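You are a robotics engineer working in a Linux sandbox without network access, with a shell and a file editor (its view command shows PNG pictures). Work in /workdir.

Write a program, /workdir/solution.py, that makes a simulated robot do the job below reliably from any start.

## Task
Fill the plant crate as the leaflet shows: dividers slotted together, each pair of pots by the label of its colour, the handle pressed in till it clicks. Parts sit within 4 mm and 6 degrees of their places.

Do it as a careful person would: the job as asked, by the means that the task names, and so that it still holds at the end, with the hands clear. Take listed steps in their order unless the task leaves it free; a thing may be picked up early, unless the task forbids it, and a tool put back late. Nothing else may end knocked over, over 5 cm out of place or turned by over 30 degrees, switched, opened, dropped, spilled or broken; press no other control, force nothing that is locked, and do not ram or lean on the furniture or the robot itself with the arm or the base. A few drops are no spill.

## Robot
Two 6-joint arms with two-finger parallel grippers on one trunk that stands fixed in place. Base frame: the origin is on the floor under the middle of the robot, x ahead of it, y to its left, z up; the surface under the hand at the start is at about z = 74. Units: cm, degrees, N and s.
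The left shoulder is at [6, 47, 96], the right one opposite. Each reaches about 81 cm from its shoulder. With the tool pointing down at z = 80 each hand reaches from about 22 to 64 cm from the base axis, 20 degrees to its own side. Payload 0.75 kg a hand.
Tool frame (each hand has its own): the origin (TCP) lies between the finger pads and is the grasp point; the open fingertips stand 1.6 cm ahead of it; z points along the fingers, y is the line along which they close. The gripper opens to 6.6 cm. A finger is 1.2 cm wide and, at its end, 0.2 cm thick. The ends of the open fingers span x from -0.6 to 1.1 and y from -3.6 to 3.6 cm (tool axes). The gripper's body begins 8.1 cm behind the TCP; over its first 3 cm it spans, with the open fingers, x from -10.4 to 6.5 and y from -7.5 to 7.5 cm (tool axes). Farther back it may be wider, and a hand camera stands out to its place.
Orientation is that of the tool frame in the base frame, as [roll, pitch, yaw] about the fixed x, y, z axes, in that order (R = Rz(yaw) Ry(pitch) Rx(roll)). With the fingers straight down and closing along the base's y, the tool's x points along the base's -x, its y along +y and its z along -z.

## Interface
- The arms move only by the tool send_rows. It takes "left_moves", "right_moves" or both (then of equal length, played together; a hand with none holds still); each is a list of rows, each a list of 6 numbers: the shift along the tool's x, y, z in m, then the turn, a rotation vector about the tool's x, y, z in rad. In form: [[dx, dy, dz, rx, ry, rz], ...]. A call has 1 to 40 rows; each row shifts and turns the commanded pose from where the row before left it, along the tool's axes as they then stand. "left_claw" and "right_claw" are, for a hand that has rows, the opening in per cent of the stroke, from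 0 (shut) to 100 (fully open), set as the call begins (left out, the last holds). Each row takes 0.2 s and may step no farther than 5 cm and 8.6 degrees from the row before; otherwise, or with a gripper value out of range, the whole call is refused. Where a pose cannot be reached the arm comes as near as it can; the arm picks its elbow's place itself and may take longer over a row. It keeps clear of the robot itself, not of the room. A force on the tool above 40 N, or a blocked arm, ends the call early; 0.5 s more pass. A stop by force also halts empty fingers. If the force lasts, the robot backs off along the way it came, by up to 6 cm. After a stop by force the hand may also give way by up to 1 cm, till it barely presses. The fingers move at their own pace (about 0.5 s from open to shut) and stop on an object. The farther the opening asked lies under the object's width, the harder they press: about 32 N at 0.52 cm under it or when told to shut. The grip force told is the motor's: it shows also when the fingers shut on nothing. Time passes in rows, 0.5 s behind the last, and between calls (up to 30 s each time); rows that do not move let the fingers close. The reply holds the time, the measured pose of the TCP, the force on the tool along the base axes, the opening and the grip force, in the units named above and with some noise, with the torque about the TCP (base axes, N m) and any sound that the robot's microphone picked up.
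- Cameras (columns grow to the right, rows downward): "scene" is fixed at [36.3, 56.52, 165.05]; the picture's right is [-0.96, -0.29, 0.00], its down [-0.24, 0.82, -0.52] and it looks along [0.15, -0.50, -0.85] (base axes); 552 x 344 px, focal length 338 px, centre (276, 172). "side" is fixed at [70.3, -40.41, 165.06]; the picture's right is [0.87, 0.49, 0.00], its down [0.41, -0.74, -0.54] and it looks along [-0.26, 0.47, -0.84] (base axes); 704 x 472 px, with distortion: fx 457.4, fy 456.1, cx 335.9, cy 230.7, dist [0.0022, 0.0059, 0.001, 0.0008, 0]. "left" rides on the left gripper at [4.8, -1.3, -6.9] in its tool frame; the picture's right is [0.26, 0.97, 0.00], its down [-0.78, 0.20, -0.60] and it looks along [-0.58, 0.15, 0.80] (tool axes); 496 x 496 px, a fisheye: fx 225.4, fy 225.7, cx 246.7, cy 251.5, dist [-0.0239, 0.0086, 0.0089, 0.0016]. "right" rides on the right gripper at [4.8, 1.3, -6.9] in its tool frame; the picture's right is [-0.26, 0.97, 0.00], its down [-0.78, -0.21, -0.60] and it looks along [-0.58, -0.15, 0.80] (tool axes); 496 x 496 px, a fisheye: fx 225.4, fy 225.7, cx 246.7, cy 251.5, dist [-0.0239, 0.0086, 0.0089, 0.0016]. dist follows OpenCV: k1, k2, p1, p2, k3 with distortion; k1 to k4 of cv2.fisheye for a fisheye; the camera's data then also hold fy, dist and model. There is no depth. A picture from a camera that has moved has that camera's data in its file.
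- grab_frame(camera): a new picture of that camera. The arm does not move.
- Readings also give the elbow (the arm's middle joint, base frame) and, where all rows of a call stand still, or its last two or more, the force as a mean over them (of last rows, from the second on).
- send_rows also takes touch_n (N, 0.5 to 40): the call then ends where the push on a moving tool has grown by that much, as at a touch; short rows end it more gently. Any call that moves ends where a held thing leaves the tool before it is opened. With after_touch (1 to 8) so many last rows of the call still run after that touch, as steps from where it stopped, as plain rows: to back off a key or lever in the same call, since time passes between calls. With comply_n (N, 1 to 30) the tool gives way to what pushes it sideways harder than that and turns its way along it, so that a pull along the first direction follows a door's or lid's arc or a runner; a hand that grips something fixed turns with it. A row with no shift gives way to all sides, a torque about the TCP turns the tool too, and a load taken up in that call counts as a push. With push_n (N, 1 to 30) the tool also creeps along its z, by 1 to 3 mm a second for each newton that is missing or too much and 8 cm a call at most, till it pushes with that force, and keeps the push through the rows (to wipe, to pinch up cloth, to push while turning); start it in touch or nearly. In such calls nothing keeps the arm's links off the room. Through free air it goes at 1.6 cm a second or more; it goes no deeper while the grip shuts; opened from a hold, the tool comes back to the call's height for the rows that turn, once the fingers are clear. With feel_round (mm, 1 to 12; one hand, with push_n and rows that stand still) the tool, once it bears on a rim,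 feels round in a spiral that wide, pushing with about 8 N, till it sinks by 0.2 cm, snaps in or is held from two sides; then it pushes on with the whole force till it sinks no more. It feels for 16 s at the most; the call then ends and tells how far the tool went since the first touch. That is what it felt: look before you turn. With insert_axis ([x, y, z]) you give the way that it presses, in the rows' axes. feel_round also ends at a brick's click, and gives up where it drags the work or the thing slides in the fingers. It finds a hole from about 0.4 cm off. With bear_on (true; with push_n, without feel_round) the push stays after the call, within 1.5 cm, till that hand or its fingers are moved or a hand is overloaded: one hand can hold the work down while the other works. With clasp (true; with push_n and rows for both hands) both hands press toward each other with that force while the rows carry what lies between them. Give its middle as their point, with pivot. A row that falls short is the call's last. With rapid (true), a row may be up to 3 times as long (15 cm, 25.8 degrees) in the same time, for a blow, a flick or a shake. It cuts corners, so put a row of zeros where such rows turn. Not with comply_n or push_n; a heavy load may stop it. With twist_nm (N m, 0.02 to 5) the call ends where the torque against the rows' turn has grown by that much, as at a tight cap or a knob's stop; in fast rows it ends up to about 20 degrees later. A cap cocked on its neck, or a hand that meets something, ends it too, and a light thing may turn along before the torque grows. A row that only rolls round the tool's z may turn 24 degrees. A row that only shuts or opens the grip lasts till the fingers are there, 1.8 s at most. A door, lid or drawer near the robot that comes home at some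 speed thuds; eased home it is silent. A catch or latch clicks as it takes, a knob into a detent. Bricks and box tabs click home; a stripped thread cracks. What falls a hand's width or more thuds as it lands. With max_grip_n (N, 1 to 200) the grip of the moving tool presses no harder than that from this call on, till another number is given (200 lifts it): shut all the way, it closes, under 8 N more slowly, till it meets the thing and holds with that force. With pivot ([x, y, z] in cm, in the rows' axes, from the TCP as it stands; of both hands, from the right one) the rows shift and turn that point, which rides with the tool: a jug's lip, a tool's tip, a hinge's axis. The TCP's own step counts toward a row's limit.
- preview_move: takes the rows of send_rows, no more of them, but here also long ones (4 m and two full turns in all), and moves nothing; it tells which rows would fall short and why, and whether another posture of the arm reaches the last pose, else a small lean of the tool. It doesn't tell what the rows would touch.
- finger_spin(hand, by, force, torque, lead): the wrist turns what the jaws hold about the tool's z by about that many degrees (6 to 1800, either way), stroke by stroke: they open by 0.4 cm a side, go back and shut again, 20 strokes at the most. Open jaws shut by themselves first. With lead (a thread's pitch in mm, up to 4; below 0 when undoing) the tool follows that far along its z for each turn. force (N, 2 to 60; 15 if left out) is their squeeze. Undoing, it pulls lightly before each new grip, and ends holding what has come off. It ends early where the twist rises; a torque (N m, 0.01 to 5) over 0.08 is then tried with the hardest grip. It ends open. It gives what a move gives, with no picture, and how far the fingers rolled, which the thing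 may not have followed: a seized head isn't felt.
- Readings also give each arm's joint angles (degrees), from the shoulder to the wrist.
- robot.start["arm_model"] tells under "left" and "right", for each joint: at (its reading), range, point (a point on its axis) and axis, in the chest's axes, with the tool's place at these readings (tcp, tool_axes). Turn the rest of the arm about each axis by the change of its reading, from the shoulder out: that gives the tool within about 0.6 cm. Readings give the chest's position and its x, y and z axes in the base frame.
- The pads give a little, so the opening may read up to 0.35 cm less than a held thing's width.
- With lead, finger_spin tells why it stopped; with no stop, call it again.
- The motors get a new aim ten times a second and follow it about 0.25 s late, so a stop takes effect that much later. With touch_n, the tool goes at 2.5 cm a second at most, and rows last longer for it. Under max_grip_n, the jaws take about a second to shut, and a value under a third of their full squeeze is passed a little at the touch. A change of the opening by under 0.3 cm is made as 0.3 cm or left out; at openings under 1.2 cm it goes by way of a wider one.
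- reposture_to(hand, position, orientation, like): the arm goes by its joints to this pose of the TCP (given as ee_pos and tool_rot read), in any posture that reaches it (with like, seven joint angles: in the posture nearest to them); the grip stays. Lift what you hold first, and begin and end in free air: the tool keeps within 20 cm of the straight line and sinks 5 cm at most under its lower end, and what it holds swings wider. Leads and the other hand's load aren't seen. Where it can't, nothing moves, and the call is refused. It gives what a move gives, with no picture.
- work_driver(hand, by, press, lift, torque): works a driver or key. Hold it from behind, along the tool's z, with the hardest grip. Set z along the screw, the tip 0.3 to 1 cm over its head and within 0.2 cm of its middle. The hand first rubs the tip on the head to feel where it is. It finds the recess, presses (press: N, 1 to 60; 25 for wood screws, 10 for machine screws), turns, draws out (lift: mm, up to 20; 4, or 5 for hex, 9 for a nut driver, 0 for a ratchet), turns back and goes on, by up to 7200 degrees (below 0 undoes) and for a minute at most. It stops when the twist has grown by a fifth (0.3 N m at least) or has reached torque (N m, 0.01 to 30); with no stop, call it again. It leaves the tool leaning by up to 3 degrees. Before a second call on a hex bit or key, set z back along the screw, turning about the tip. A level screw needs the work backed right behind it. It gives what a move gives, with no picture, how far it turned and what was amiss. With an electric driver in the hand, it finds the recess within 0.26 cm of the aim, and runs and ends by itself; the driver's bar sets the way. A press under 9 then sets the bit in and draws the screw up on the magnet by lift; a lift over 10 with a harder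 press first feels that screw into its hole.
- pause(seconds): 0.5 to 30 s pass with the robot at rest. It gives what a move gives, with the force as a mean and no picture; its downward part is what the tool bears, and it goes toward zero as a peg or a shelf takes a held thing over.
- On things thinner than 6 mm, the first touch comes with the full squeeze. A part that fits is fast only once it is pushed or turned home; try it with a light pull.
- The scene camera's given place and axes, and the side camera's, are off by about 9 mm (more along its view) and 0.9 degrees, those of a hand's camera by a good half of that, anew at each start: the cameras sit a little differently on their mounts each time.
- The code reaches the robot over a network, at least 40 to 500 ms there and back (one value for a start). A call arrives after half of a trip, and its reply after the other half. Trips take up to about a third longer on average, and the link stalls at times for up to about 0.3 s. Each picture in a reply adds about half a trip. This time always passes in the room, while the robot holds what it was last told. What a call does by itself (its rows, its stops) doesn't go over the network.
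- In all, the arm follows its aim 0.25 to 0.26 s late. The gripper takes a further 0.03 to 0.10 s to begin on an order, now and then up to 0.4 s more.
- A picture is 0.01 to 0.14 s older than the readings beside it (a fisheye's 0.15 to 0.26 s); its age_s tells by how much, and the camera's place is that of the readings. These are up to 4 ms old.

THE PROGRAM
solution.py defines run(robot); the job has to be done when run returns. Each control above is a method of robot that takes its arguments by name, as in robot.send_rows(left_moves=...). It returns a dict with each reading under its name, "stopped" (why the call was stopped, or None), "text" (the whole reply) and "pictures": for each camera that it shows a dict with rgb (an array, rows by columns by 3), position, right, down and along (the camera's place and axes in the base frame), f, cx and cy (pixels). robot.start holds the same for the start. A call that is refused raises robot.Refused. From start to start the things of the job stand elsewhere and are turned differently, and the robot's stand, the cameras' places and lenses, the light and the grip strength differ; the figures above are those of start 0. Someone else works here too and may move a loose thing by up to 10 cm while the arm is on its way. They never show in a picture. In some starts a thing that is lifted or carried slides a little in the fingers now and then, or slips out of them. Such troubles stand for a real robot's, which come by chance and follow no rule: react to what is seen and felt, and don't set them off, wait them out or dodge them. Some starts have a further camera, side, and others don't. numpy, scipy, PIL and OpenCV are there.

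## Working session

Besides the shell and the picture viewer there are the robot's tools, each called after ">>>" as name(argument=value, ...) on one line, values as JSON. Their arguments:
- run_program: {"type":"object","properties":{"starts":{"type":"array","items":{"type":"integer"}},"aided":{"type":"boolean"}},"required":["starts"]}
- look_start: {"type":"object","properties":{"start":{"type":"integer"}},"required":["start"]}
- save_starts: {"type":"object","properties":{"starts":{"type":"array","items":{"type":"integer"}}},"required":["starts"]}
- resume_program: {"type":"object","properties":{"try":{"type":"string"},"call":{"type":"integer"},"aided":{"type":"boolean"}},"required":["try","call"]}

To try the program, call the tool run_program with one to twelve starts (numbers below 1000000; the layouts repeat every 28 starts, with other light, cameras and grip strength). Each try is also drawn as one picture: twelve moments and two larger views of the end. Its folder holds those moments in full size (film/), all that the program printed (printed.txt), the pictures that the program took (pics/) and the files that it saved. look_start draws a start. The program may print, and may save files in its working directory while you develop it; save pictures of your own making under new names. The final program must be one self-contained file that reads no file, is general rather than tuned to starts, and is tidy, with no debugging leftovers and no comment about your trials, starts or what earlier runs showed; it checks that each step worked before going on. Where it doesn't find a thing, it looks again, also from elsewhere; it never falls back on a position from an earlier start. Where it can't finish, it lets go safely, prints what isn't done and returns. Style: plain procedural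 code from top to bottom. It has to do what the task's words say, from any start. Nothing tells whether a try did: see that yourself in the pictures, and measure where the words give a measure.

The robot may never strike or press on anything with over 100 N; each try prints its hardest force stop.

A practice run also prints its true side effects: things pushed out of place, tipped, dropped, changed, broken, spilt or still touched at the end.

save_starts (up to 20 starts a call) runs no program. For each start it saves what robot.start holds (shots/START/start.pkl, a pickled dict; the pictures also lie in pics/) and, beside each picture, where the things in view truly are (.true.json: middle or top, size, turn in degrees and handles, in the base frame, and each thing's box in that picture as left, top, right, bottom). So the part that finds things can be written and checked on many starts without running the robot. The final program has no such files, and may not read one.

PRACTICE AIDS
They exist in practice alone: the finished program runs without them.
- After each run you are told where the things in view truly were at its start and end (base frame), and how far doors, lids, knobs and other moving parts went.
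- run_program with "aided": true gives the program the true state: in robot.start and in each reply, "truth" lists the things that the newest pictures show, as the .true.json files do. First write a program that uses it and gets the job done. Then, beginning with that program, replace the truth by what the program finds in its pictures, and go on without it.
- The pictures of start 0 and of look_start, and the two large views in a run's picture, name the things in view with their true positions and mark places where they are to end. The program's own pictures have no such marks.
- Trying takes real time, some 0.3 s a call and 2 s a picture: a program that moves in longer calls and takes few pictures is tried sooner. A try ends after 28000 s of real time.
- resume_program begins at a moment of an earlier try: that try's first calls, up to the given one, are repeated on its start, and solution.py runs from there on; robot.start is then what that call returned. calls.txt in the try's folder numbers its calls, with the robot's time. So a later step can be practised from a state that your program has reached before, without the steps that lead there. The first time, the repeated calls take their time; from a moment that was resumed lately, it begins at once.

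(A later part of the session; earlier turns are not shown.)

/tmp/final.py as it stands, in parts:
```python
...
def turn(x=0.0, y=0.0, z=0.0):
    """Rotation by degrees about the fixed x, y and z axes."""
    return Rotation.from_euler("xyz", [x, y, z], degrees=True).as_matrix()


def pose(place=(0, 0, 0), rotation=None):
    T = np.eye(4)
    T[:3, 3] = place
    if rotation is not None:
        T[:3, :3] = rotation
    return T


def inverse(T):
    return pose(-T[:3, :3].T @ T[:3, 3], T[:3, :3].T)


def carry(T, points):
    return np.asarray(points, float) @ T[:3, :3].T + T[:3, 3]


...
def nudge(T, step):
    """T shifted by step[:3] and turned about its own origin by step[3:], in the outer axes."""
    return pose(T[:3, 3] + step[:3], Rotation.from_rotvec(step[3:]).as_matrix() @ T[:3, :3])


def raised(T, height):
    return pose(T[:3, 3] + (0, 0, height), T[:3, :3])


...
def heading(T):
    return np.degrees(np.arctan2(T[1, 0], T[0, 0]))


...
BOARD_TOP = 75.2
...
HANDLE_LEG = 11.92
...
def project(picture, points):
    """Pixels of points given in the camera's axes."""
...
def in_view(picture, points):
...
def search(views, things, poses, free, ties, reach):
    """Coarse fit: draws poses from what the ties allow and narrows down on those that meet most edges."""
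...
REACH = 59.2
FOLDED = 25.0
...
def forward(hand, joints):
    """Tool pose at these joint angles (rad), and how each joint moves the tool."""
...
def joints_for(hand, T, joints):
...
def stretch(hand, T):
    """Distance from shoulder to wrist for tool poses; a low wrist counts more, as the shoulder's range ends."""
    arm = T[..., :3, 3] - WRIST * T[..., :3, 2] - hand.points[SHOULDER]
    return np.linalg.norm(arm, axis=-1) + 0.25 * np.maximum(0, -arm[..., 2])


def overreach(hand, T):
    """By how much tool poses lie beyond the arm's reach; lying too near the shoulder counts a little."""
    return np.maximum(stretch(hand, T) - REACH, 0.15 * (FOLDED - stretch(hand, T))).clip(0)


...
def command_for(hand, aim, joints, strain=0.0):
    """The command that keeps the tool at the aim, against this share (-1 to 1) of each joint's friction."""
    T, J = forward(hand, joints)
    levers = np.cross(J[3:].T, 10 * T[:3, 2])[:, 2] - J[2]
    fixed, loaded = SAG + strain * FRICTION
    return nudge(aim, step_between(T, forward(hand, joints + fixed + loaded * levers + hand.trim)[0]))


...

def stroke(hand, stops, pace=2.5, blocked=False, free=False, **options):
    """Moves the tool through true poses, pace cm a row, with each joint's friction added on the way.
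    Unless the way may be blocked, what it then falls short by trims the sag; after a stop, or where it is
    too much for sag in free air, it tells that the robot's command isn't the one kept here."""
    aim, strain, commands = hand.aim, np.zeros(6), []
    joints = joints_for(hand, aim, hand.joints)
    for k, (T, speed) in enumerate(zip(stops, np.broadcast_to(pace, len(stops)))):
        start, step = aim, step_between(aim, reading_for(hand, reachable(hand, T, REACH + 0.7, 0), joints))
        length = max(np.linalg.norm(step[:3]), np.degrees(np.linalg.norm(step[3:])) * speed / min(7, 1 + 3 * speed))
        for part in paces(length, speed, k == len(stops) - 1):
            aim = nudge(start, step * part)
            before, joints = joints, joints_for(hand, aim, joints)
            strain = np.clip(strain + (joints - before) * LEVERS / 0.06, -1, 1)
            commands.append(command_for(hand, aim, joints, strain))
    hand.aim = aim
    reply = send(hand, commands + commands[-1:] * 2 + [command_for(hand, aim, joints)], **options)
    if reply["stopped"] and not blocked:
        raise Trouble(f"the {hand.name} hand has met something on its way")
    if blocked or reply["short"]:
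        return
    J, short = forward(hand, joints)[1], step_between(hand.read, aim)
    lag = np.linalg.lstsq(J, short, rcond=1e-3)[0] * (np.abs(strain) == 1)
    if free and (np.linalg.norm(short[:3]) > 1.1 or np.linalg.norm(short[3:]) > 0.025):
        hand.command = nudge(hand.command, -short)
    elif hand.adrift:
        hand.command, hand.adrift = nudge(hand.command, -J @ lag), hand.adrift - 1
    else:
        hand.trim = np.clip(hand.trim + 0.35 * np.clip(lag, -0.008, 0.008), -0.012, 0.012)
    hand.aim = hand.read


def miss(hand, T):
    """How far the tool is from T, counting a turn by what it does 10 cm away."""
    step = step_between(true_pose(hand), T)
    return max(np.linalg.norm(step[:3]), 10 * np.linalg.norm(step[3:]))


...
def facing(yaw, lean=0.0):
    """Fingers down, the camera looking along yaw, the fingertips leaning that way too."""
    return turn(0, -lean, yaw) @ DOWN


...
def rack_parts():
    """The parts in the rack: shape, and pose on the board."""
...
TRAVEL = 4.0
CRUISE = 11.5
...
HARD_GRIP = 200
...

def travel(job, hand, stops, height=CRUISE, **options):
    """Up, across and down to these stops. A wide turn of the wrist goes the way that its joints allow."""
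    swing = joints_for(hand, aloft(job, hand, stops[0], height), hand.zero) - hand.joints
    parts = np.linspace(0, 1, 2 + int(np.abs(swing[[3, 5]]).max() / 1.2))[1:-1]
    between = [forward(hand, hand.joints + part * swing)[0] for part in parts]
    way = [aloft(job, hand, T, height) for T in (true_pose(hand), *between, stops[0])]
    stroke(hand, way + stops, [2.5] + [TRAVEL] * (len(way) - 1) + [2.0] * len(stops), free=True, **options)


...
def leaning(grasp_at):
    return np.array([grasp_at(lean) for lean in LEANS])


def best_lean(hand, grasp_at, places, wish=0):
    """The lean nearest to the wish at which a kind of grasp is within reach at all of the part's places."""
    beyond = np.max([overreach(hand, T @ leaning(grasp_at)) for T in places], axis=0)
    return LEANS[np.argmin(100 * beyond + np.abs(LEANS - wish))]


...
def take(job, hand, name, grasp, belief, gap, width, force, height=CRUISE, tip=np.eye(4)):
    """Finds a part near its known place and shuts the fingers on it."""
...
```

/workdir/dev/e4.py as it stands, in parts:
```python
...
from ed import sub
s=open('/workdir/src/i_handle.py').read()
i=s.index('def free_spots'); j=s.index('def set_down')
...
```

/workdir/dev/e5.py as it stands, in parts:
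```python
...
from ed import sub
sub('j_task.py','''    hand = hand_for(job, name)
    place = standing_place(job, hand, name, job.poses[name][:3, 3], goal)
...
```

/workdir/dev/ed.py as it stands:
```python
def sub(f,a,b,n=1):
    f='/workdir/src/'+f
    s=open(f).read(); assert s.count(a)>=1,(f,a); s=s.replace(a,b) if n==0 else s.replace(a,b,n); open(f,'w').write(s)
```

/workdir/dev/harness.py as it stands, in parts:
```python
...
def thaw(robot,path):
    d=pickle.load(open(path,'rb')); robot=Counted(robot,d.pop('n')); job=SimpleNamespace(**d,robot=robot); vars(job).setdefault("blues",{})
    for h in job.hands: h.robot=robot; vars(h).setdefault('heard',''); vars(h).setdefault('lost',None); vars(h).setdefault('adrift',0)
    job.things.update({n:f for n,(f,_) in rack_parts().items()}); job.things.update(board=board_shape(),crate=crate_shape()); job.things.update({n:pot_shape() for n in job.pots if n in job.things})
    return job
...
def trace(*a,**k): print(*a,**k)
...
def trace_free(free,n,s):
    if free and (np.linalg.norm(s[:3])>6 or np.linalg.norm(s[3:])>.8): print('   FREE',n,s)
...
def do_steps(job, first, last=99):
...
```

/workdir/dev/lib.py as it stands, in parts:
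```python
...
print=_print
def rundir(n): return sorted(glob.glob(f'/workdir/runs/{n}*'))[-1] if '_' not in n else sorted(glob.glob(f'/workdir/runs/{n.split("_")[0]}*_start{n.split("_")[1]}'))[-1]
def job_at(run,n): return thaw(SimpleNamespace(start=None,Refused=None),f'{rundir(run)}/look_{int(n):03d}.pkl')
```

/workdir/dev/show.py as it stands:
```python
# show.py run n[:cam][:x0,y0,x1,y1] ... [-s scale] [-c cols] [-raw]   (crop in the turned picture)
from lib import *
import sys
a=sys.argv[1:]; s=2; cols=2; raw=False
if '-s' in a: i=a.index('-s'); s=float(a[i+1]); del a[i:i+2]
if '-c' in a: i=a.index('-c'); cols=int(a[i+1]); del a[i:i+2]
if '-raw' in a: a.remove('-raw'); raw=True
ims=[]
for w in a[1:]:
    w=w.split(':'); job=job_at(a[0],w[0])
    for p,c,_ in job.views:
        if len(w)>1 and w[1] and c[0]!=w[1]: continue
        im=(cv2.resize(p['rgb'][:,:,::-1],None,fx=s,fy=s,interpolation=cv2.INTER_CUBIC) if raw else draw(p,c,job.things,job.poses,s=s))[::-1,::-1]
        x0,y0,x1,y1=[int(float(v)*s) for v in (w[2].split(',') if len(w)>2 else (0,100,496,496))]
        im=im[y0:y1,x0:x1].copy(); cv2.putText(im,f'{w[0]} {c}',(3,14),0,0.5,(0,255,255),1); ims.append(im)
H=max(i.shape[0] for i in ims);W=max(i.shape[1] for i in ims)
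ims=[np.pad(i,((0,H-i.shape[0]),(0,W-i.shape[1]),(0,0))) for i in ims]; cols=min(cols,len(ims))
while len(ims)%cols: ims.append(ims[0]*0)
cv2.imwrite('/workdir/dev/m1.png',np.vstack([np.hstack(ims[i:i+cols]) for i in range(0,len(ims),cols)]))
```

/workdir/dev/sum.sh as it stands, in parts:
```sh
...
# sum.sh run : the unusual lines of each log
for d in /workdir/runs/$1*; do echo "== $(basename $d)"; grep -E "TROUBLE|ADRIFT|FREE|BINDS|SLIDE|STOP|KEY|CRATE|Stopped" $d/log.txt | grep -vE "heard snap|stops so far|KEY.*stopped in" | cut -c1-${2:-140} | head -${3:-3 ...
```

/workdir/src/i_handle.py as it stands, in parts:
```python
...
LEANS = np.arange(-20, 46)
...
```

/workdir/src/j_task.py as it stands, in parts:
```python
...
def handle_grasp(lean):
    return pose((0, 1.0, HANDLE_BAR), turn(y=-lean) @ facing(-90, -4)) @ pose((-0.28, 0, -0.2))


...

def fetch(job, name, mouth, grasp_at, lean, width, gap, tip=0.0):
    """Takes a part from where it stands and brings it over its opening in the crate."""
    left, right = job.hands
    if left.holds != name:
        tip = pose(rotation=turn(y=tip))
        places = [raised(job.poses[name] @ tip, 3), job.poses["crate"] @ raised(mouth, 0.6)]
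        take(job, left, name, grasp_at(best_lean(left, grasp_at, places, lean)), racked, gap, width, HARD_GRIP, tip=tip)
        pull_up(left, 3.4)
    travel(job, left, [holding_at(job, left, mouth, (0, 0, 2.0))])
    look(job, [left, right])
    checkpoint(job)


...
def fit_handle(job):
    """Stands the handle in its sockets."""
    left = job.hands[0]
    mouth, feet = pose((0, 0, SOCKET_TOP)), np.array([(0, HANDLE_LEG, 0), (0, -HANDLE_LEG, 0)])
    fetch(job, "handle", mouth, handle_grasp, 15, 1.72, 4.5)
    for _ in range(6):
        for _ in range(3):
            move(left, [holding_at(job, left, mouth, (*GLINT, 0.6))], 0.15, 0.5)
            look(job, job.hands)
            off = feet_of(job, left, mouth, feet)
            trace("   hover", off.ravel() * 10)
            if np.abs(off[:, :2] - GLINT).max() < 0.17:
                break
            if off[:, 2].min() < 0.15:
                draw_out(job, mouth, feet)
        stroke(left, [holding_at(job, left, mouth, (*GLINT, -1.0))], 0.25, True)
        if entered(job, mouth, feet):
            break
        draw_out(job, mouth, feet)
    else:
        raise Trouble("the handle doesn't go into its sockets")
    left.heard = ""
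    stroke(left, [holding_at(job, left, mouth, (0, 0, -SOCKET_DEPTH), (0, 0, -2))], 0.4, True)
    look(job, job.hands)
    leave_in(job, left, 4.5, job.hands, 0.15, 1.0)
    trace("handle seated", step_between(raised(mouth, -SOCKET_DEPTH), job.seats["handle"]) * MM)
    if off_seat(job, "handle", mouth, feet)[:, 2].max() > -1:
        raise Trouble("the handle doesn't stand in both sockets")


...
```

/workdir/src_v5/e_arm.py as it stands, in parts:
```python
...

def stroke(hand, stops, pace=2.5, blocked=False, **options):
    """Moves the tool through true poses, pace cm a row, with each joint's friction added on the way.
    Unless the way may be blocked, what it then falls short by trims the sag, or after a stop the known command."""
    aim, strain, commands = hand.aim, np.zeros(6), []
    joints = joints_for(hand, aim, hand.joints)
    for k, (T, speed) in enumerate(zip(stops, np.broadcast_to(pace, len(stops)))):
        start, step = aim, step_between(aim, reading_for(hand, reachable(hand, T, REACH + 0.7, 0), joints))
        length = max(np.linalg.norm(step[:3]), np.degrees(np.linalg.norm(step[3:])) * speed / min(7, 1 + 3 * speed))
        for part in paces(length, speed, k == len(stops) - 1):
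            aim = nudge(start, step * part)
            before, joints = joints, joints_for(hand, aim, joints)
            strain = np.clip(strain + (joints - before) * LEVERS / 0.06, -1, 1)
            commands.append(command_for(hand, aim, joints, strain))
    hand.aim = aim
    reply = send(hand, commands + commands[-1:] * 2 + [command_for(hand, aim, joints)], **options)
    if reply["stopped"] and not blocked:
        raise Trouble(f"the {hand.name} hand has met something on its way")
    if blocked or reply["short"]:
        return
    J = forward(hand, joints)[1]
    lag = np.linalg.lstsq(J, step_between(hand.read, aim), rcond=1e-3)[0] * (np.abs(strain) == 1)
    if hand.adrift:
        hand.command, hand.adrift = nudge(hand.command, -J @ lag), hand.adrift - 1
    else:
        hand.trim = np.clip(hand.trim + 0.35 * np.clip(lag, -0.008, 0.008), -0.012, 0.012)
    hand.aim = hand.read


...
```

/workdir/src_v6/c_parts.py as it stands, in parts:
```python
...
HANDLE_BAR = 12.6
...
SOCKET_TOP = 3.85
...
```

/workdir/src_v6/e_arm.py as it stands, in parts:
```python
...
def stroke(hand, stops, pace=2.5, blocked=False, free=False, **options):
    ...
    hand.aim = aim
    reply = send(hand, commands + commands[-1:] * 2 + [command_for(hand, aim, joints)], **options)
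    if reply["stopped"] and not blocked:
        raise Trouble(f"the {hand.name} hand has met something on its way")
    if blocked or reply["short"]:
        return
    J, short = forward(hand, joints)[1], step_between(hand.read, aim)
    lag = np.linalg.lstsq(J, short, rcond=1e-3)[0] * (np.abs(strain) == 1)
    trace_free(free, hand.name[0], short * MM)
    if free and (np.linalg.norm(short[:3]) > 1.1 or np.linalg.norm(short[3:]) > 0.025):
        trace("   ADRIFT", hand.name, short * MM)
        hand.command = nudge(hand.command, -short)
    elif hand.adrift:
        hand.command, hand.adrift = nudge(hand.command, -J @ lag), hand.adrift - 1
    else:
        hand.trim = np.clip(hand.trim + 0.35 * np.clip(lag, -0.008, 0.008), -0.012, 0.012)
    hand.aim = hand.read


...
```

```bash
cd /workdir/dev; cat > t_trim.py <<'EOF'
from lib import *
import sys
run=sys.argv[1]; lo,hi=int(sys.argv[2]),int(sys.argv[3]); k=int(sys.argv[4]) if len(sys.argv)>4 else 0
for f in sorted(glob.glob(rundir(run)+'/look_*.pkl'),key=lambda f:int(f.split('_')[-1][:-4])):
    n=int(f.split('_')[-1][:-4])
    if not lo<=n<=hi: continue
    job=job_at(run,n); h=job.hands[k]
    jc=joints_for(h,h.command,h.joints); jr=joints_for(h,h.read,h.joints); jm=joints_for(h,command_for(h,h.read,jr),jr)
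    print(n,str(h.holds)[:6].ljust(6),'trim',np.degrees(h.trim),'cmd-model',np.degrees(jc-jm),'j',np.degrees(h.joints).round(),'str %.1f'%stretch(h,h.read),h.adrift)
EOF
python3 t_trim.py 048_67 255 430; echo; python3 t_trim.py 048_38 262 360
```

```text
257 label  trim [-0.07 -0.27 -0.28  0.21  0.19 -0.01] cmd-model [ 0.17 -0.23  0.27 -0.3  -0.17  0.64] j [ 20.  12. 124.  20.  42. -91.] str 33.6 0
262 label  trim [-0.08 -0.16 -0.26  0.21  0.14  0.05] cmd-model [-0.03  0.1   0.28  0.07 -0.28  0.13] j [ 44.  53.  41.   6.  75. -41.] str 58.6 0
266 label  trim [-0.08 -0.12 -0.5   0.19  0.19  0.08] cmd-model [ 0.05  0.09 -0.09  0.09  0.01  0.08] j [ 49.  44.  62. -10.  55. -32.] str 54.7 0
269 label  trim [-0.08 -0.12 -0.5   0.19  0.19  0.08] cmd-model [ 0.04  0.45 -0.11 -0.11  0.15  0.23] j [ 43.  53.  45.   7.  70. -42.] str 57.9 0
272 label  trim [-0.08 -0.12 -0.5   0.19  0.19  0.08] cmd-model [ 0.13  0.28 -0.02 -0.38  0.29  0.14] j [ 43.  54.  47.   7.  67. -42.] str 57.7 0
276 None   trim [-0.03 -0.05 -0.66  0.19  0.34  0.08] cmd-model [ 0.13  0.14 -0.35 -0.08  0.29  0.41] j [ 42.  49.  50.   7.  70. -43.] str 57.3 0
278 None   trim [ 0.04 -0.21 -0.66  0.18  0.36  0.13] cmd-model [ 0.18 -0.69  0.04 -0.04  0.01  0.19] j [ 39.  17. 106.  14.  50. -64.] str 41.0 0
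281 label  trim [ 0.04 -0.27 -0.66  0.2   0.25  0.14] cmd-model [ 0.02 -0.14  0.39  0.05 -0.27  0.03] j [ 41.  23. 106.  15.  44. -66.] str 40.9 0
286 label  trim [-0.   -0.16 -0.66  0.2   0.22  0.02] cmd-model [-0.07  0.16  0.07  0.02 -0.1  -0.2 ] j [ 39.  39.  66.   8.  65. -47.] str 53.8 0
289 label  trim [-0.04 -0.15 -0.61  0.19  0.31 -0.05] cmd-model [-0.05 -0.09  0.2   0.01  0.12 -0.06] j [ 45.  32.  84.  -7.  43. -37.] str 48.9 0
292 label  trim [-0.04 -0.15 -0.61  0.19  0.31 -0.05] cmd-model [ 0.06  0.11  0.09 -0.14  0.09  0.1 ] j [ 39.  40.  70.  10.  59. -49.] str 52.7 0
295 label  trim [-0.04 -0.15 -0.61  0.19  0.31 -0.05] cmd-model [ 0.07  0.64 -0.32  0.06  0.22  0.06] j [ 39.  42.  71.   9.  57. -49.] str 52.6 0
298 label  trim [-0.04 -0.15 -0.61  0.19  0.31 -0.05] cmd-model [-0.03  0.46  0.62  0.21 -0.37 -0.23] j [ 39.  42.  69.   8.  58. -48.] str 52.9 0
302 None   trim [ 0.02 -0.13 -0.61  0.19  0.3  -0.05] cmd-model [ 0.1   0.02 -0.15 -0.12  0.05  0.36] j [ 38.  37.  70.   8.  63. -49.] str 52.7 0
304 None   trim [-0.03 -0.03 -0.64  0.19  0.23 -0.15] cmd-model [-0.05  0.2  -0.07  0.16 -0.15 -0.08] j [ 29.  39.  59. -16.  71. -61.] str 55.5 0
307 handle trim [-0.04  0.04 -0.64  0.19  0.2  -0.15] cmd-model [ 0.01  0.05  0.1   0.16 -0.02 -0.12] j [ 28.  43.  60. -16.  64. -60.] str 55.2 0
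312 handle trim [-0.04  0.05 -0.55  0.19  0.17 -0.23] cmd-model [ 0.18 -0.11  0.48 -0.06 -0.23 -0.01] j [ 57.  51.  35. -18.  93. -26.] str 59.3 0
318 handle trim [-0.15  0.42 -0.69  0.23  0.69 -0.25] cmd-model [ 0.04  0.12 -2.04 -0.05  0.67 -0.26] j [ 57.  50.  39. -19.  91. -25.] str 58.8 0
325 handle trim [-0.16  0.46 -0.69  0.23  0.69 -0.25] cmd-model [ 0.05 -0.01 -0.78 -0.05 -0.13  0.06] j [ 57.  51.  37. -20.  92. -26.] str 59.0 0
332 handle trim [-0.16  0.53 -0.69  0.23  0.69 -0.25] cmd-model [ 0.08 -0.18 -1.15 -0.03  0.33 -0.02] j [ 57.  53.  34. -20.  94. -26.] str 59.3 0
339 handle trim [-0.16  0.53 -0.69  0.23  0.69 -0.25] cmd-model [ 0.44  0.3  -0.61  0.91 -0.32 -0.07] j [ 57.  54.  35. -22.  94. -25.] str 59.3 0
347 handle trim [-0.16  0.69 -0.69  0.26  0.69 -0.13] cmd-model [-0.09  0.01 -0.7  -0.02 -0.05 -0.28] j [ 59.  60.  22. -26. 103. -26.] str 60.3 0
353 handle trim [-0.18  0.69 -0.69  0.17  0.69 -0.61] cmd-model [ 0.08  1.09 -3.64 -0.19  0.97 -0.59] j [ 59.  59.  24. -27. 103. -25.] str 60.2 0
360 handle trim [-0.16  0.69 -0.69  0.15  0.69 -0.69] cmd-model [ 0.12  0.67 -2.49 -0.21  0.59  0.08] j [ 59.  59.  25. -27. 103. -25.] str 60.2 0
366 handle trim [-0.16  0.69 -0.69  0.15  0.69 -0.69] cmd-model [ 0.7   1.25 -2.2   0.67  0.26  0.5 ] j [ 59.  61.  23. -29. 104. -25.] str 60.2 0
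379 handle trim [-0.14  0.53 -0.67  0.12  0.53 -0.69] cmd-model [ 0.03 -0.38 -0.3   0.14 -0.28  0.55] j [ 61.  61.  23. -33. 104. -24.] str 60.3 0
387 handle trim [-0.05  0.59 -0.69  0.1   0.65 -0.63] cmd-model [ 0.14 -0.22 -1.46 -0.    0.01  0.19] j [ 61.  61.  24. -34. 105. -23.] str 60.2 0
394 handle trim [ 0.    0.69 -0.69  0.05  0.69 -0.69] cmd-model [-0.05  0.82 -4.79 -0.21  1.44 -0.78] j [ 62.  61.  26. -35. 106. -22.] str 60.1 0
406 handle trim [ 0.    0.69 -0.69  0.05  0.69 -0.69] cmd-model [-0.16  1.07 -2.83 -0.16  0.65 -0.47] j [ 62.  63.  25. -36. 110. -22.] str 60.1 0
416 handle trim [-0.04  0.69 -0.69 -0.18  0.69 -0.69] cmd-model [-0.01  1.19 -4.11 -0.25  1.11 -0.56] j [ 62.  61.  26. -36. 112. -22.] str 60.1 0
427 handle trim [-0.15  0.69 -0.69 -0.18  0.69 -0.69] cmd-model [ 0.04  0.54 -4.57 -0.4   1.38 -1.1 ] j [ 63.  61.  28. -37. 112. -22.] str 60.0 0

264 label  trim [-0.13 -0.08 -0.67  0.05  0.39  0.03] cmd-model [-0.11  0.01  0.04  0.05 -0.12 -0.13] j [ 31.  24. 103.  15.  47. -73.] str 42.1 0
269 label  trim [-0.13 -0.07 -0.69  0.01  0.4   0.06] cmd-model [-0.06 -0.02 -0.18 -0.04 -0.09 -0.05] j [ 38.  37.  70.   8.  62. -45.] str 52.7 0
272 label  trim [-0.19 -0.07 -0.63  0.11  0.28 -0.1 ] cmd-model [-0.15 -0.07  0.2   0.17 -0.3  -0.28] j [ 45.  32.  85. -10.  44. -32.] str 48.5 0
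275 label  trim [-0.19 -0.07 -0.63  0.11  0.28 -0.1 ] cmd-model [ 0.08 -0.1   0.38 -0.07 -0.27  0.09] j [ 38.  40.  71.   8.  59. -45.] str 52.4 0
278 label  trim [-0.19 -0.07 -0.63  0.11  0.28 -0.1 ] cmd-model [-0.    0.59 -0.23 -0.07  0.01 -0.  ] j [ 39.  41.  73.   8.  56. -46.] str 52.1 0
282 None   trim [-0.17  0.02 -0.63  0.13  0.31 -0.1 ] cmd-model [ 0.03  0.08 -0.39 -0.07  0.05  0.02] j [ 38.  36.  74.   7.  61. -46.] str 51.9 0
284 None   trim [-0.17  0.18 -0.69  0.13  0.4  -0.18] cmd-model [-0.01  0.25 -0.71  0.26  0.08 -0.12] j [ 22.  48.  43. -14.  77. -68.] str 58.3 0
287 handle trim [-0.16  0.31 -0.69  0.13  0.5  -0.17] cmd-model [-0.03  0.34 -1.46  0.3   0.54 -0.19] j [ 21.  52.  43. -14.  72. -69.] str 58.3 0
294 handle trim [-0.16  0.37 -0.69  0.13  0.43 -0.16] cmd-model [-0.1  -0.09 -0.43 -0.13 -0.26  0.03] j [ 56.  53.  32. -17.  97. -24.] str 59.6 0
300 handle trim [-0.17  0.32 -0.69  0.09  0.38 -0.16] cmd-model [-0.03 -0.11 -0.31 -0.14  0.19  0.03] j [ 55.  53.  35. -16.  94. -24.] str 59.4 0
303 handle trim [-0.17  0.32 -0.69  0.09  0.38 -0.16] cmd-model [ 0.72  0.13 -0.03  0.35 -0.41  0.19] j [ 54.  52.  38. -17.  92. -24.] str 59.0 0
311 handle trim [-0.17  0.49 -0.69  0.02  0.57 -0.43] cmd-model [-0.05 -0.28 -0.62 -0.05 -0.26 -0.04] j [ 57.  58.  26. -22. 101. -23.] str 60.1 0
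320 handle trim [-0.21  0.69 -0.69  0.04  0.69 -0.69] cmd-model [-0.    1.79 -4.85 -0.3   1.76 -0.49] j [ 57.  60.  22. -22. 104. -24.] str 60.3 0
330 handle trim [-0.18  0.52 -0.69  0.04  0.37 -0.65] cmd-model [ 0.03  4.54 -9.73 -0.64  4.34 -1.46] j [ 57.  62.  18. -22. 107. -25.] str 60.5 0
333 handle trim [-0.18  0.52 -0.69  0.04  0.37 -0.65] cmd-model [ -0.13   8.18 -14.59  -0.6    6.84  -2.47] j [ 57.  62.  20. -22. 105. -24.] str 60.5 0
340 handle trim [-0.17  0.25 -0.69  0.   -0.03 -0.35] cmd-model [-0.04  3.75 -8.82 -0.38  4.16 -1.43] j [ 57.  60.  22. -23. 104. -24.] str 60.3 0
347 handle trim [-0.17  0.17 -0.69 -0.05 -0.27 -0.24] cmd-model [-0.02 -0.07  0.1   0.02  0.17  0.25] j [ 57.  63.  17. -24. 107. -25.] str 60.6 0
353 handle trim [-0.2   0.03 -0.64  0.09 -0.09 -0.33] cmd-model [-0.    3.79 -8.76 -0.72  4.07 -1.77] j [ 57.  62.  19. -24. 106. -24.] str 60.4 0
358 handle trim [-0.2   0.03 -0.64  0.09 -0.09 -0.33] cmd-model [-0.17  4.68 -7.99 -0.43  3.92 -1.85] j [ 58.  62.  20. -25. 104. -23.] str 60.4 0
```

```bash
cd /workdir/dev; cat > t_hreach.py <<'EOF'
from lib import *
import re
for d in sorted(glob.glob('/workdir/runs/04[278]_*')):
    L=open(d+'/log.txt').read()
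    m=re.search(r'STEP 15.*?\ncheckpoint (\d+)',L,re.S)
    if not m: continue
    run=os.path.basename(d).replace('start',''); job=job_at(run,m.group(1)); h=job.hands[0]; C=job.poses['crate']
    lean=min(LEANS,key=lambda l:np.abs(handle_grasp(l)-h.grasp).max())
    mouth=C@pose((0,0,SOCKET_TOP+.6)); rack=job.poses['board']@rack_parts()['handle'][1]
    tail=L[m.end():]
    def g(l,a,y): return pose((0,y,HANDLE_BAR),turn(y=-l)@facing(-90,a))@pose((-0.28,0,-0.2))
    print(run.ljust(7),C[:2,3].round(1),round(heading(C)),'lean',lean,'now %.1f'%stretch(h,mouth@inverse(h.grip)),np.array([stretch(h,mouth@handle_grasp(l)) for l in(15,25,35,45)]).round(1),'a0,4,8:',np.array([stretch(h,mouth@g(25,a,1)) for a in(0,4,8)]).round(1),'rack %.1f'%stretch(h,raised(rack,3)@h.grasp),'hovers',tail.count('hover'),'ent',tail.count('entered'))
EOF
python3 t_hreach.py
```

```text
042_1   [35.9  1.4] 0 lean 15 now 54.8 [54.7 52.9 51.3 49.9] a0,4,8: [51.7 50.5 49.3] rack 52.0 hovers 1 ent 1
042_14  [38.1  2.3] 1 lean 15 now 55.1 [55.1 53.3 51.6 50.1] a0,4,8: [52.1 50.9 49.7] rack 53.3 hovers 1 ent 1
042_26  [37.9  2. ] 4 lean 15 now 55.5 [55.5 53.9 52.4 51. ] a0,4,8: [52.6 51.4 50.1] rack 52.6 hovers 1 ent 1
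042_3   [42.8  2.2] 12 lean 15 now 58.5 [58.5 57.  55.7 54.5] a0,4,8: [55.8 54.5 53.2] rack 58.7 hovers 1 ent 1
042_5   [43.1  3.2] 10 lean 15 now 57.6 [57.6 56.  54.5 53.2] a0,4,8: [54.8 53.5 52.3] rack 58.1 hovers 4 ent 2
042_6   [37.9  2.5] 4 lean 15 now 55.2 [55.1 53.4 51.9 50.5] a0,4,8: [52.2 51.  49.7] rack 52.8 hovers 1 ent 1
042_7   [37.4  2.5] 2 lean 15 now 55.2 [54.6 52.9 51.3 49.9] a0,4,8: [51.7 50.4 49.2] rack 46.9 hovers 3 ent 1
042_8   [38.7  2.2] 5 lean 15 now 55.3 [55.8 54.2 52.7 51.3] a0,4,8: [52.9 51.7 50.5] rack 52.1 hovers 2 ent 2
047_40  [38.3  2.4] 8 lean 15 now 55.8 [55.7 54.3 52.9 51.8] a0,4,8: [53.  51.7 50.5] rack 46.5 hovers 1 ent 1
047_41  [41.6  1.6] 8 lean 15 now 57.6 [58.  56.4 55.  53.7] a0,4,8: [55.2 53.9 52.7] rack 56.1 hovers 1 ent 1
047_44  [37.7  2.7] 0 lean 15 now 54.6 [54.5 52.7 51.  49.5] a0,4,8: [51.5 50.3 49.1] rack 51.0 hovers 1 ent 1
047_48  [38.2  2.3] 4 lean 15 now 55.4 [55.4 53.7 52.2 50.8] a0,4,8: [52.5 51.3 50. ] rack 52.7 hovers 1 ent 1
047_49  [37.1  2.8] 0 lean 15 now 54.2 [54.1 52.3 50.6 49.1] a0,4,8: [51.1 49.9 48.7] rack 49.7 hovers 1 ent 1
047_55  [37.9  2.6] 0 lean 15 now 54.9 [54.6 52.7 51.  49.5] a0,4,8: [51.5 50.3 49.2] rack 52.6 hovers 3 ent 1
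048_38  [43.   2.6] 13 lean 15 now 58.8 [58.4 57.  55.8 54.7] a0,4,8: [55.7 54.4 53.2] rack 58.9 hovers 33 ent 10
048_52  [38.7  2.6] 5 lean 15 now 55.4 [55.4 53.7 52.2 50.8] a0,4,8: [52.5 51.3 50. ] rack 49.2 hovers 2 ent 1
048_60  [43.5 -1.1] 8 lean 29 now 59.0 [61.3 59.7 58.3 57. ] a0,4,8: [58.4 57.2 55.9] rack 56.2 hovers 1 ent 1
048_61  [43.1  3.1] 10 lean 15 now 57.8 [57.8 56.2 54.8 53.5] a0,4,8: [55.  53.7 52.5] rack 58.0 hovers 1 ent 1
048_63  [37.8  2.1] 1 lean 15 now 55.0 [55.1 53.3 51.6 50.2] a0,4,8: [52.1 50.8 49.6] rack 46.8 hovers 2 ent 1
048_67  [42.7  1.8] 11 lean 15 now 58.6 [58.7 57.2 55.8 54.7] a0,4,8: [55.9 54.7 53.4] rack 56.3 hovers 71 ent 21
048_71  [38.   2.9] 1 lean 15 now 54.7 [54.5 52.7 51.  49.5] a0,4,8: [51.5 50.3 49.1] rack 47.6 hovers 1 ent 1
048_74  [39.1  1.9] 6 lean 15 now 56.0 [56.3 54.7 53.2 51.9] a0,4,8: [53.4 52.2 50.9] rack 51.4 hovers 1 ent 1
048_75  [36.5  2. ] -1 lean 15 now 54.8 [54.5 52.7 51.  49.5] a0,4,8: [51.5 50.3 49.1] rack 51.5 hovers 2 ent 2
048_78  [42.4  2. ] 12 lean 15 now 58.3 [58.5 57.  55.8 54.6] a0,4,8: [55.8 54.5 53.2] rack 56.9 hovers 1 ent 1
```

```bash
cd /workdir/dev; python3 show.py 048_67 312:l:0,0,496,496 312:r:0,0,496,496 -s 1.5; grep -v TRUTH ../runs/048_start78/log.txt | sed -n '/^STEP 5/,/^STEP 7/p' | cut -c1-130; sed -n '/^STEP 16/,$p' ../runs/048_start52/log.txt | grep -v TRUTH | cut -c1-170
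```

```text
STEP 5 long divider checkpoint 101
  look 104 r:board 9/12 r:pot 65/71
   grasp miss [ 0.98 -0.26  0.57 -0.26 -0.25 -0.02]
   gap 4.42
   SLIDE pot 2 [-1.88  0.34 -3.9 ] [-0.01  0.28  0.01]
  look 107 r:board 5/6 r:pot 44/65
   FREE r [ 3.25  3.83 13.4   0.81 -0.84 -0.04]
   ADRIFT right [ 3.25  3.83 13.4   0.81 -0.84 -0.04]
  look 109 r:board 115/157 r:crate 114/116 r:pot 35/65
  look 114 r:board 98/159 r:crate 81/100 r:pot 28/63
   pot over [ 1.48 -0.43  8.03]
  look 118 r:board 162/236 r:crate 149/169 r:pot 45/74
pot 2 seated [ 2.5   2.78  0.07 -0.06 -0.01  0.17]
TROUBLE 118 a pot stands off the middle of its cell
checkpoint 118
Trying again: a pot stands off the middle of its cell.
  look 120 r:board 155/225 r:crate 157/163 r:pot 44/74
   grasp miss [ 3.91  4.58 13.97  0.99 -1.   -0.01]
TROUBLE 126 the fingers missed the pot 2
checkpoint 126
Trying again: the fingers missed the pot 2.
   FREE r [-1.67 -3.09 -7.74 -0.59  0.57 -0.04]
  look 128 r:board 161/230 r:crate 159/163 r:pot 43/76
   grasp miss [ 3.5   4.79 15.81  1.12 -0.99  0.14]
TROUBLE 134 the fingers missed the pot 2
checkpoint 134
Trying again: the fingers missed the pot 2.
   FREE r [ -1.87  -6.1  -11.25  -0.97   0.74   0.01]
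   ADRIFT right [ -1.87  -6.1  -11.25  -0.97   0.74   0.01]
  look 136 r:board 164/234 r:crate 158/163 r:pot 51/75
   grasp miss [ -2.63  -4.62 -10.06  -0.78   0.27   0.08]
TROUBLE 142 the fingers missed the pot 2
checkpoint 142
Trying again: the fingers missed the pot 2.
   FREE r [ 3.47  3.95 10.56  0.77 -0.72 -0.29]
   ADRIFT right [ 3.47  3.95 10.56  0.77 -0.72 -0.29]
  look 144 r:board 157/224 r:crate 147/158 r:pot 43/74
   grasp miss [ 2.94  3.37 13.58  0.83 -0.7  -0.08]
TROUBLE 150 the fingers missed the pot 2
checkpoint 150
Trying again: the fingers missed the pot 2.
  look 152 r:board 161/223 r:crate 158/164 r:pot 54/74
   grasp miss [ 0.08 -0.23 -0.13  0.15 -0.26 -0.18]
   gap 4.42
  look 156 r:board 106/158 r:crate 85/105 r:pot 34/65
  look 158 r:board 130/176 r:crate 136/136 r:pot 46/65
  look 160 r:board 118/161 r:crate 105/106 r:pot 32/63
   pot over [0.13 1.75 4.2 ]
  look 164 r:board 149/226 r:crate 159/173 r:pot 48/74
pot 2 seated [ 0.75 -0.43  0.07 -0.05 -0.    0.03]
STEP 6 purple pot checkpoint 164
  look 166 r:board 10/10 r:pot 67/73
   grasp miss [-0.35  1.55 -0.48  0.24  0.24  0.03]
   gap 4.42
  look 170 r:board 3/4 r:pot 46/65
  look 172 r:board 103/210 r:crate 96/126 r:pot 39/65
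  look 175 r:board 125/202 r:crate 111/115 r:pot 32/65
   pot over [ 0.08 -0.49  5.31]
  look 179 r:board 179/267 r:crate 191/208 r:pot 55/74
pot 4 seated [ 1.13  0.59  0.11 -0.05  0.02 -0.11]
STEP 7 purple pot checkpoint 179
STEP 16 handle checkpoint 306
  look 309 l:board 59/60 l:crate 250/263 l:handl 57/81 r:board 85/106 r:crate 99/115 r:handl 81/136
   press 12 [-0.6   0.8  -0.4  -0.09 -0.11  0.11] [9.7, -13.4, 15.5] 1.18
   press 18 [-1.1   1.3  -0.5   0.1   0.01 -0.  ] [2.1, -3.5, 17.4] 1.18
  STOP 315 stopped in row 4 (left hand): the force on the tool passed its limit at 40 N (the readings are from after the stop); the commanded pose is now the measured one
  KEY 315 heard snap
  KEY 315 stops so far 1, the hardest at 40 N
  KEY 315 stopped in row 4 (left hand) the force on the tool passed its limit at 40 N (the readings are from after the stop); the commanded pose is now the measured one
   press 24 [-1.    1.2  -1.3  -0.18 -0.21 -0.08] [0.8, -1.7, 2.3] 1.22
  KEY 316 stops so far 1, the hardest at 40 N
  KEY 317 stops so far 1, the hardest at 40 N
  look 319 l:board 68/69 l:crate 272/285 l:handl 70/98 r:board 85/106 r:crate 100/117 r:handl 70/134
handle pressed [ 1.16  0.06  0.46 -0.05 -0.65 -0.04] snap
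STEP 17 pressing the handle home checkpoint 319
  KEY 320 stops so far 1, the hardest at 40 N
  KEY 321 stops so far 1, the hardest at 40 N
```

View /workdir/dev/m1.png

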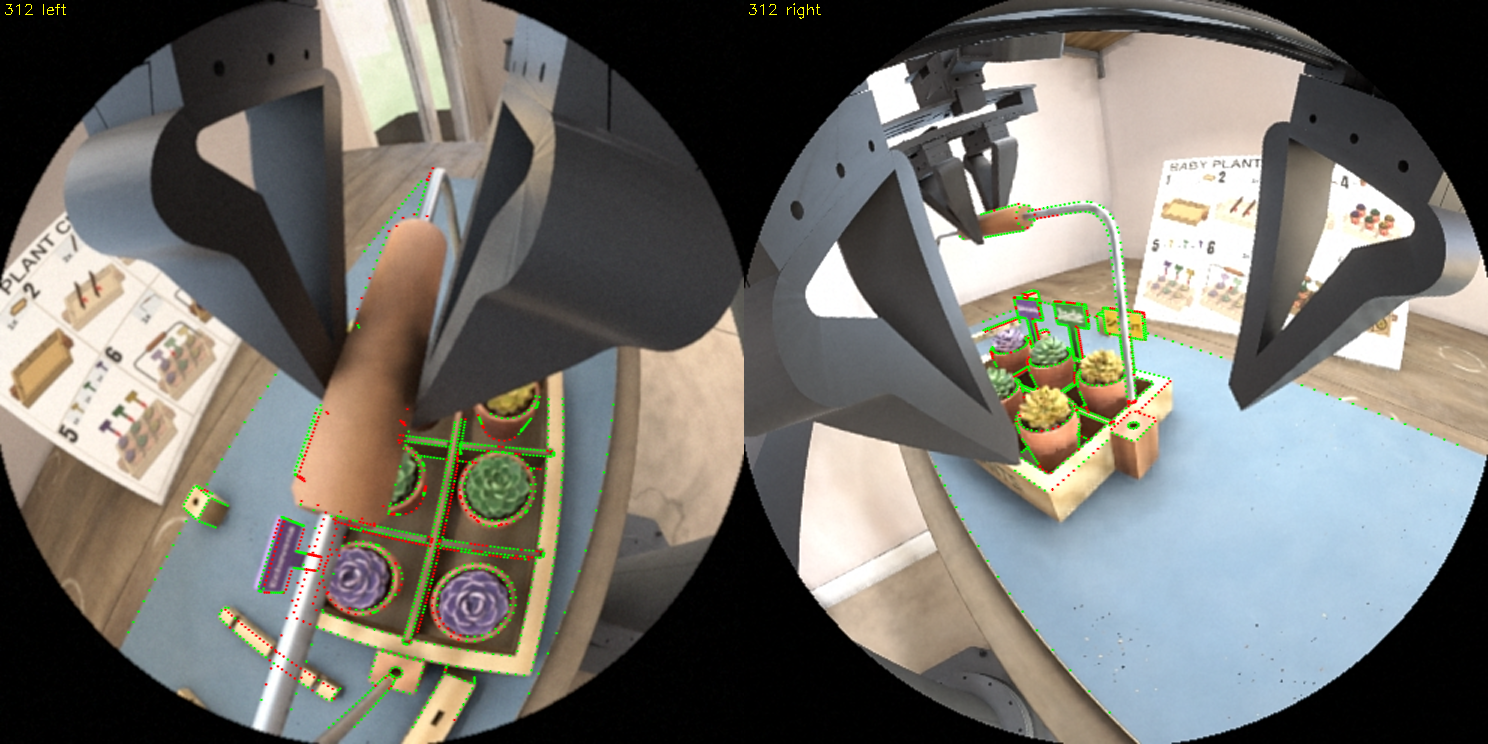

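```bash
cd /workdir; ls runs/048_start78 | grep -v look_ ; sed -n 100,112p runs/048_start78/calls.txt | cut -c1-300; grep -h "ADRIFT" runs/04[3-8]*/log.txt; grep -c FREE runs/04[78]*/log.txt | tr '\n' ' '; grep -hE "FREE|ADRIFT|TROUBLE" runs/043_start0/log.txt runs/046_start0/log.txt | head; grep -E "grasp miss" runs/042_start0/log.txt | tail -8
```

```text
calls.txt
film
film.png
log.txt
pics
printed.txt
solution.py
100 175.1 s grab_frame
101 175.4 s grab_frame
102 179.2 s send_rows
103 183.0 s send_rows
104 183.2 s grab_frame
105 185.9 s send_rows
106 188.6 s send_rows
107 188.8 s grab_frame
108 194.2 s send_rows
109 194.3 s grab_frame
110 196.5 s send_rows
111 198.7 s send_rows
112 200.6 s send_rows
   ADRIFT right [ 0.92  4.94  9.94  0.33 -0.73  0.3 ]
   ADRIFT right [ 4.26  1.21 10.34  0.72 -0.77 -0.48]
   ADRIFT right [ 3.25  3.83 13.4   0.81 -0.84 -0.04]
   ADRIFT right [ -1.87  -6.1  -11.25  -0.97   0.74   0.01]
   ADRIFT right [ 3.47  3.95 10.56  0.77 -0.72 -0.29]
runs/047_start38/log.txt:2 runs/047_start40/log.txt:0 runs/047_start41/log.txt:4 runs/047_start44/log.txt:3 runs/047_start48/log.txt:3 runs/047_start49/log.txt:1 runs/047_start52/log.txt:0 runs/047_start55/log.txt:7 runs/048_start38/log.txt:5 runs/048_start52/log.txt:0 runs/048_start60/log.txt:7 runs/048_start61/log.txt:3 runs/048_start63/log.txt:1 runs/048_start67/log.txt:3 runs/048_start71/log.txt:0 runs/048_start74/log.txt:2 runs/048_start75/log.txt:4 runs/048_start78/log.txt:6    grasp miss [ 0.02  0.24  0.54 -0.01  0.16  0.04]
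   grasp miss [ 1.68  0.93  2.17 -0.04 -0.43 -0.  ]
   grasp miss [ 0.27  0.11  0.63 -0.03 -0.29 -0.18]
   grasp miss [ 1.08 -2.41  0.82 -0.85 -0.82  1.92]
   grasp miss [-1.76  0.45 -3.1  -0.5   0.    1.71]
   grasp miss [ -7.7   -9.86 -10.56  -1.     0.47   0.98]
   grasp miss [ -9.81  -9.6  -11.25  -0.99   0.53   1.27]
   grasp miss [ -8.    -8.78 -10.97  -0.84   0.53   1.15]
```

```bash
cd /workdir; cat > dev/e6.py <<'EOF'
import sys; sys.path.insert(0,'/workdir/dev')
from ed import sub
sub('j_task.py','''    return pose((0, 1.0, HANDLE_BAR), turn(y=-lean) @ facing(-90, -4)) @ pose((-0.28, 0, -0.2))
''','''    """Leans round the bar, and along it only so far that the camera still sees the near foot."""
    more = max(0, lean - 15) / 30
    rotation = turn(y=-min(lean, 30)) @ facing(-90, 6 * more - 4)
    return pose((0, 1 + 1.5 * more, HANDLE_BAR), rotation) @ pose((-0.28, 0, -0.2))
''')
sub('i_handle.py','''def best_lean(hand, grasp_at, places, wish=0):
    """The lean nearest to the wish at which a kind of grasp is within reach at all of the part's places."""
    beyond = np.max([overreach(hand, T @ leaning(grasp_at)) for T in places], axis=0)
''','''def best_lean(hand, grasp_at, places, wish=0, spare=0.0):
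    """The lean nearest to the wish at which a kind of grasp is within reach at all of the part's places."""
    beyond = np.max([overreach(hand, T @ leaning(grasp_at), spare) for T in places], axis=0)
''')
sub('e_arm.py','''def overreach(hand, T):
    """By how much tool poses lie beyond the arm's reach; lying too near the shoulder counts a little."""
    return np.maximum(stretch(hand, T) - REACH, 0.15 * (FOLDED - stretch(hand, T))).clip(0)
''','''def overreach(hand, T, spare=0.0):
    """By how much tool poses lie beyond the arm's reach, less what is to be spare; too near counts a little."""
    return np.maximum(stretch(hand, T) + spare - REACH, 0.15 * (FOLDED - stretch(hand, T))).clip(0)
''')
sub('j_task.py','def fetch(job, name, mouth, grasp_at, lean, width, gap, tip=0.0):','def fetch(job, name, mouth, grasp_at, lean, width, gap, tip=0.0, spare=0.0):')
sub('j_task.py','''        take(job, left, name, grasp_at(best_lean(left, grasp_at, places, lean)), racked, gap, width, HARD_GRIP, tip=tip)
''','''        grasp = grasp_at(best_lean(left, grasp_at, places, lean, spare))
        take(job, left, name, grasp, racked, gap, width, HARD_GRIP, tip=tip)
''')
sub('j_task.py','handle_grasp, 15, 1.72, 4.5)','handle_grasp, 15, 1.72, 4.5, spare=3.5)')
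s=open('/workdir/src/e_arm.py').read()
i=s.index('def stroke('); j=s.index('def miss(')
old=s[i:j]
new=old.replace('blocked=False, free=False, **options','blocked=False, **options')
new=new.replace('''    Unless the way may be blocked, what it then falls short by trims the sag; after a stop, or where it is
    too much for sag in free air, it tells that the robot's command isn't the one kept here."""''','''    Unless the way may be blocked, what it then falls short by is returned, and trims the sag;
    after a stop it tells instead how the robot's command lies off the one kept here."""''')
new=new.replace('''    if blocked or reply["short"]:
        return
''','''    if blocked or reply["short"]:
        return np.zeros(6)
''')
new=new.replace('''    trace_free(free, hand.name[0], short * MM)
    if free and (np.linalg.norm(short[:3]) > 1.1 or np.linalg.norm(short[3:]) > 0.025):
        trace("   ADRIFT", hand.name, short * MM)
        hand.command = nudge(hand.command, -short)
    elif hand.adrift:
''','''    trace_stroke(hand, joints, strain, short, stops)
    if hand.adrift:
''')
new=new.replace('''    hand.aim = hand.read

''','''    hand.aim = hand.read
    return short

''')
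open('/workdir/src/e_arm.py','w').write(s[:i]+new+s[j:])
sub('i_handle.py','''    stroke(hand, way + stops, [2.5] + [TRAVEL] * (len(way) - 1) + [2.0] * len(stops), free=True, **options)
''','''    if astray(stroke(hand, way + stops, [2.5] + [TRAVEL] * (len(way) - 1) + [2.0] * len(stops), **options)):
        short = stroke(hand, stops[-1:])
        trace("   ASTRAY", hand.name, short * MM, astray(short))
        hand.command = nudge(hand.command, -short * astray(short))
''')
sub('i_handle.py','''def travel(job, hand, stops, height=CRUISE, **options):
    """Up, across and down to these stops. A wide turn of the wrist goes the way that its joints allow."""
''','''def astray(short):
    return np.linalg.norm(short[:3]) > 0.9 or np.linalg.norm(short[3:]) > 0.022


def travel(job, hand, stops, height=CRUISE, **options):
    """Up, across and down to these stops. A wide turn of the wrist goes the way that its joints allow.
    Where the tool stays far off twice, the robot's command isn't the one kept here, which is then put right."""
''')
EOF
python3 dev/e6.py; cat >> dev/harness.py <<'EOF'
def trace_stroke(hand,joints,strain,short,stops):
    import sys
    f=sys._getframe(2); who=f.f_code.co_name+'<'+f.f_back.f_code.co_name
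    T,J=forward(hand,joints); levers=np.cross(J[3:].T,10*T[:3,2])[:,2]-J[2]
    with open('strokes.pkl','ab') as o: pickle.dump(dict(n=hand.robot.n,hand=hand.name,joints=joints,strain=strain,short=short,J=J,levers=levers,trim=hand.trim,holds=hand.holds,who=who,adrift=hand.adrift,stretch=stretch(hand,T),count=len(stops)),o)
EOF
python3 dev/final.py /tmp/final.py; cd dev; cat > t_vis.py <<'EOF'
from lib import *
job=job_at('048_67',312); h=job.hands[0]; p=job.views[0][0]
for l in (15,20,25,30,35,40,45):
    cam=handle_grasp(l)@h.mount
    pts=carry(inverse(cam),[(0,HANDLE_LEG,0),(0,HANDLE_LEG,-.6),(0,HANDLE_LEG,2),(0,HANDLE_LEG+1.1,-2)])
    print(l,np.hypot(*(project(p,pts)-248).T).round(),in_view(p,pts), np.array([stretch(h,pose((x,y,BOARD_TOP+SOCKET_TOP+.6),turn(z=z))@handle_grasp(l)) for x,y,z in((42.7,1.8,11),(43.5,-1.1,8),(38,2,4))]).round(1))
EOF
python3 t_vis.py; cat > x19.py <<'EOF'
def run(robot):
    job=thaw(robot,'/workdir/runs/048_start67/look_302.pkl'); do_steps(job,16)
EOF
cd ..; ./mk.sh dev/x19.py
```

```text
1897 lines
15 [207. 205. 214. 212.] [ True  True  True  True] [58.7 61.2 55.6]
20 [213. 211. 219. 218.] [ True  True  True  True] [57.4 59.9 54.2]
25 [219. 217. 224. 225.] [ True  True  True  True] [56.2 58.6 52.8]
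30 [226. 224. 230. 233.] [ True  True  True  True] [54.9 57.3 51.5]
35 [226. 225. 230. 233.] [ True  True  True  True] [54.3 56.7 51. ]
40 [226. 225. 230. 234.] [ True  True  True  True] [53.8 56.2 50.4]
45 [226. 225. 230. 234.] [ True  True  True  True] [53.2 55.6 49.9]
```

>>> resume_program(try="048_start67", call=302, aided=true)

```text
start 67: the program ran to its end; ended at 524 s after 47 calls; force stops 0; side effects: none; picture: runs/049_start67/film.png
truly, at the start (base frame, cm): short divider middle [44.5, 23.3, 76.8], turned -90.0 degrees; short divider middle [48.5, 23.3, 76.8], turned -90.0 degrees; long divider middle [52.5, 23.3, 76.8], turned -90.0 degrees; potted purple pup middle [55.8, -40.9, 78.3], turned 98.0 degrees; potted purple pup middle [33.5, -34.1, 78.3], turned 124.0 degrees; purple label middle [36.5, 15.8, 79.8], turned -90.0 degrees; potted green pup middle [33.3, -5.5, 78.3], turned 134.0 degrees; potted green pup middle [62.3, -33.9, 78.3], turned 50.0 degrees; green label middle [36.5, 30.8, 79.8], turned -90.0 degrees; potted yellow pup middle [36.9, -17.7, 78.3], turned -46.0 degrees; potted yellow pup middle [55.2, -23.2, 78.3], turned -108.0 degrees; yellow label middle [36.5, 23.3, 79.8], turned -90.0 degrees; crate handle middle [60.3, 23.3, 82.4], turned -90.0 degrees; blue potting board middle [47.5, -5.2, 76.1], turned -90.0 degrees; plant crate middle [52.0, -5.2, 77.1], turned -90.0 degrees
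truly, at the end (base frame, cm): short divider middle [43.1, -1.4, 77.1], turned 11.0 degrees; short divider middle [41.8, 5.1, 77.1], turned 11.0 degrees; long divider middle [42.5, 1.8, 77.1], turned -79.0 degrees; potted purple pup middle [38.1, 7.7, 78.9], turned 151.0 degrees; potted purple pup middle [44.5, 9.0, 78.9], turned 108.0 degrees; purple label middle [48.0, 9.7, 80.1], turned -78.0 degrees; potted green pup middle [45.8, 2.5, 78.9], turned 115.0 degrees; potted green pup middle [39.3, 1.1, 78.9], turned 93.0 degrees; green label middle [49.3, 3.2, 80.1], turned -79.0 degrees; potted yellow pup middle [40.6, -5.3, 78.9], turned -39.0 degrees; potted yellow pup middle [47.0, -4.0, 78.9], turned -88.0 degrees; yellow label middle [50.5, -3.2, 80.1], turned -79.0 degrees; crate handle middle [42.5, 1.8, 83.6], turned -79.0 degrees; plant crate middle [42.5, 1.8, 77.1], turned -79.0 degrees; blue potting board middle [47.5, -5.2, 76.1], turned -90.0 degrees; crate leaflet middle [82.1, -3.4, 87.3], turned -79.0 degrees
```

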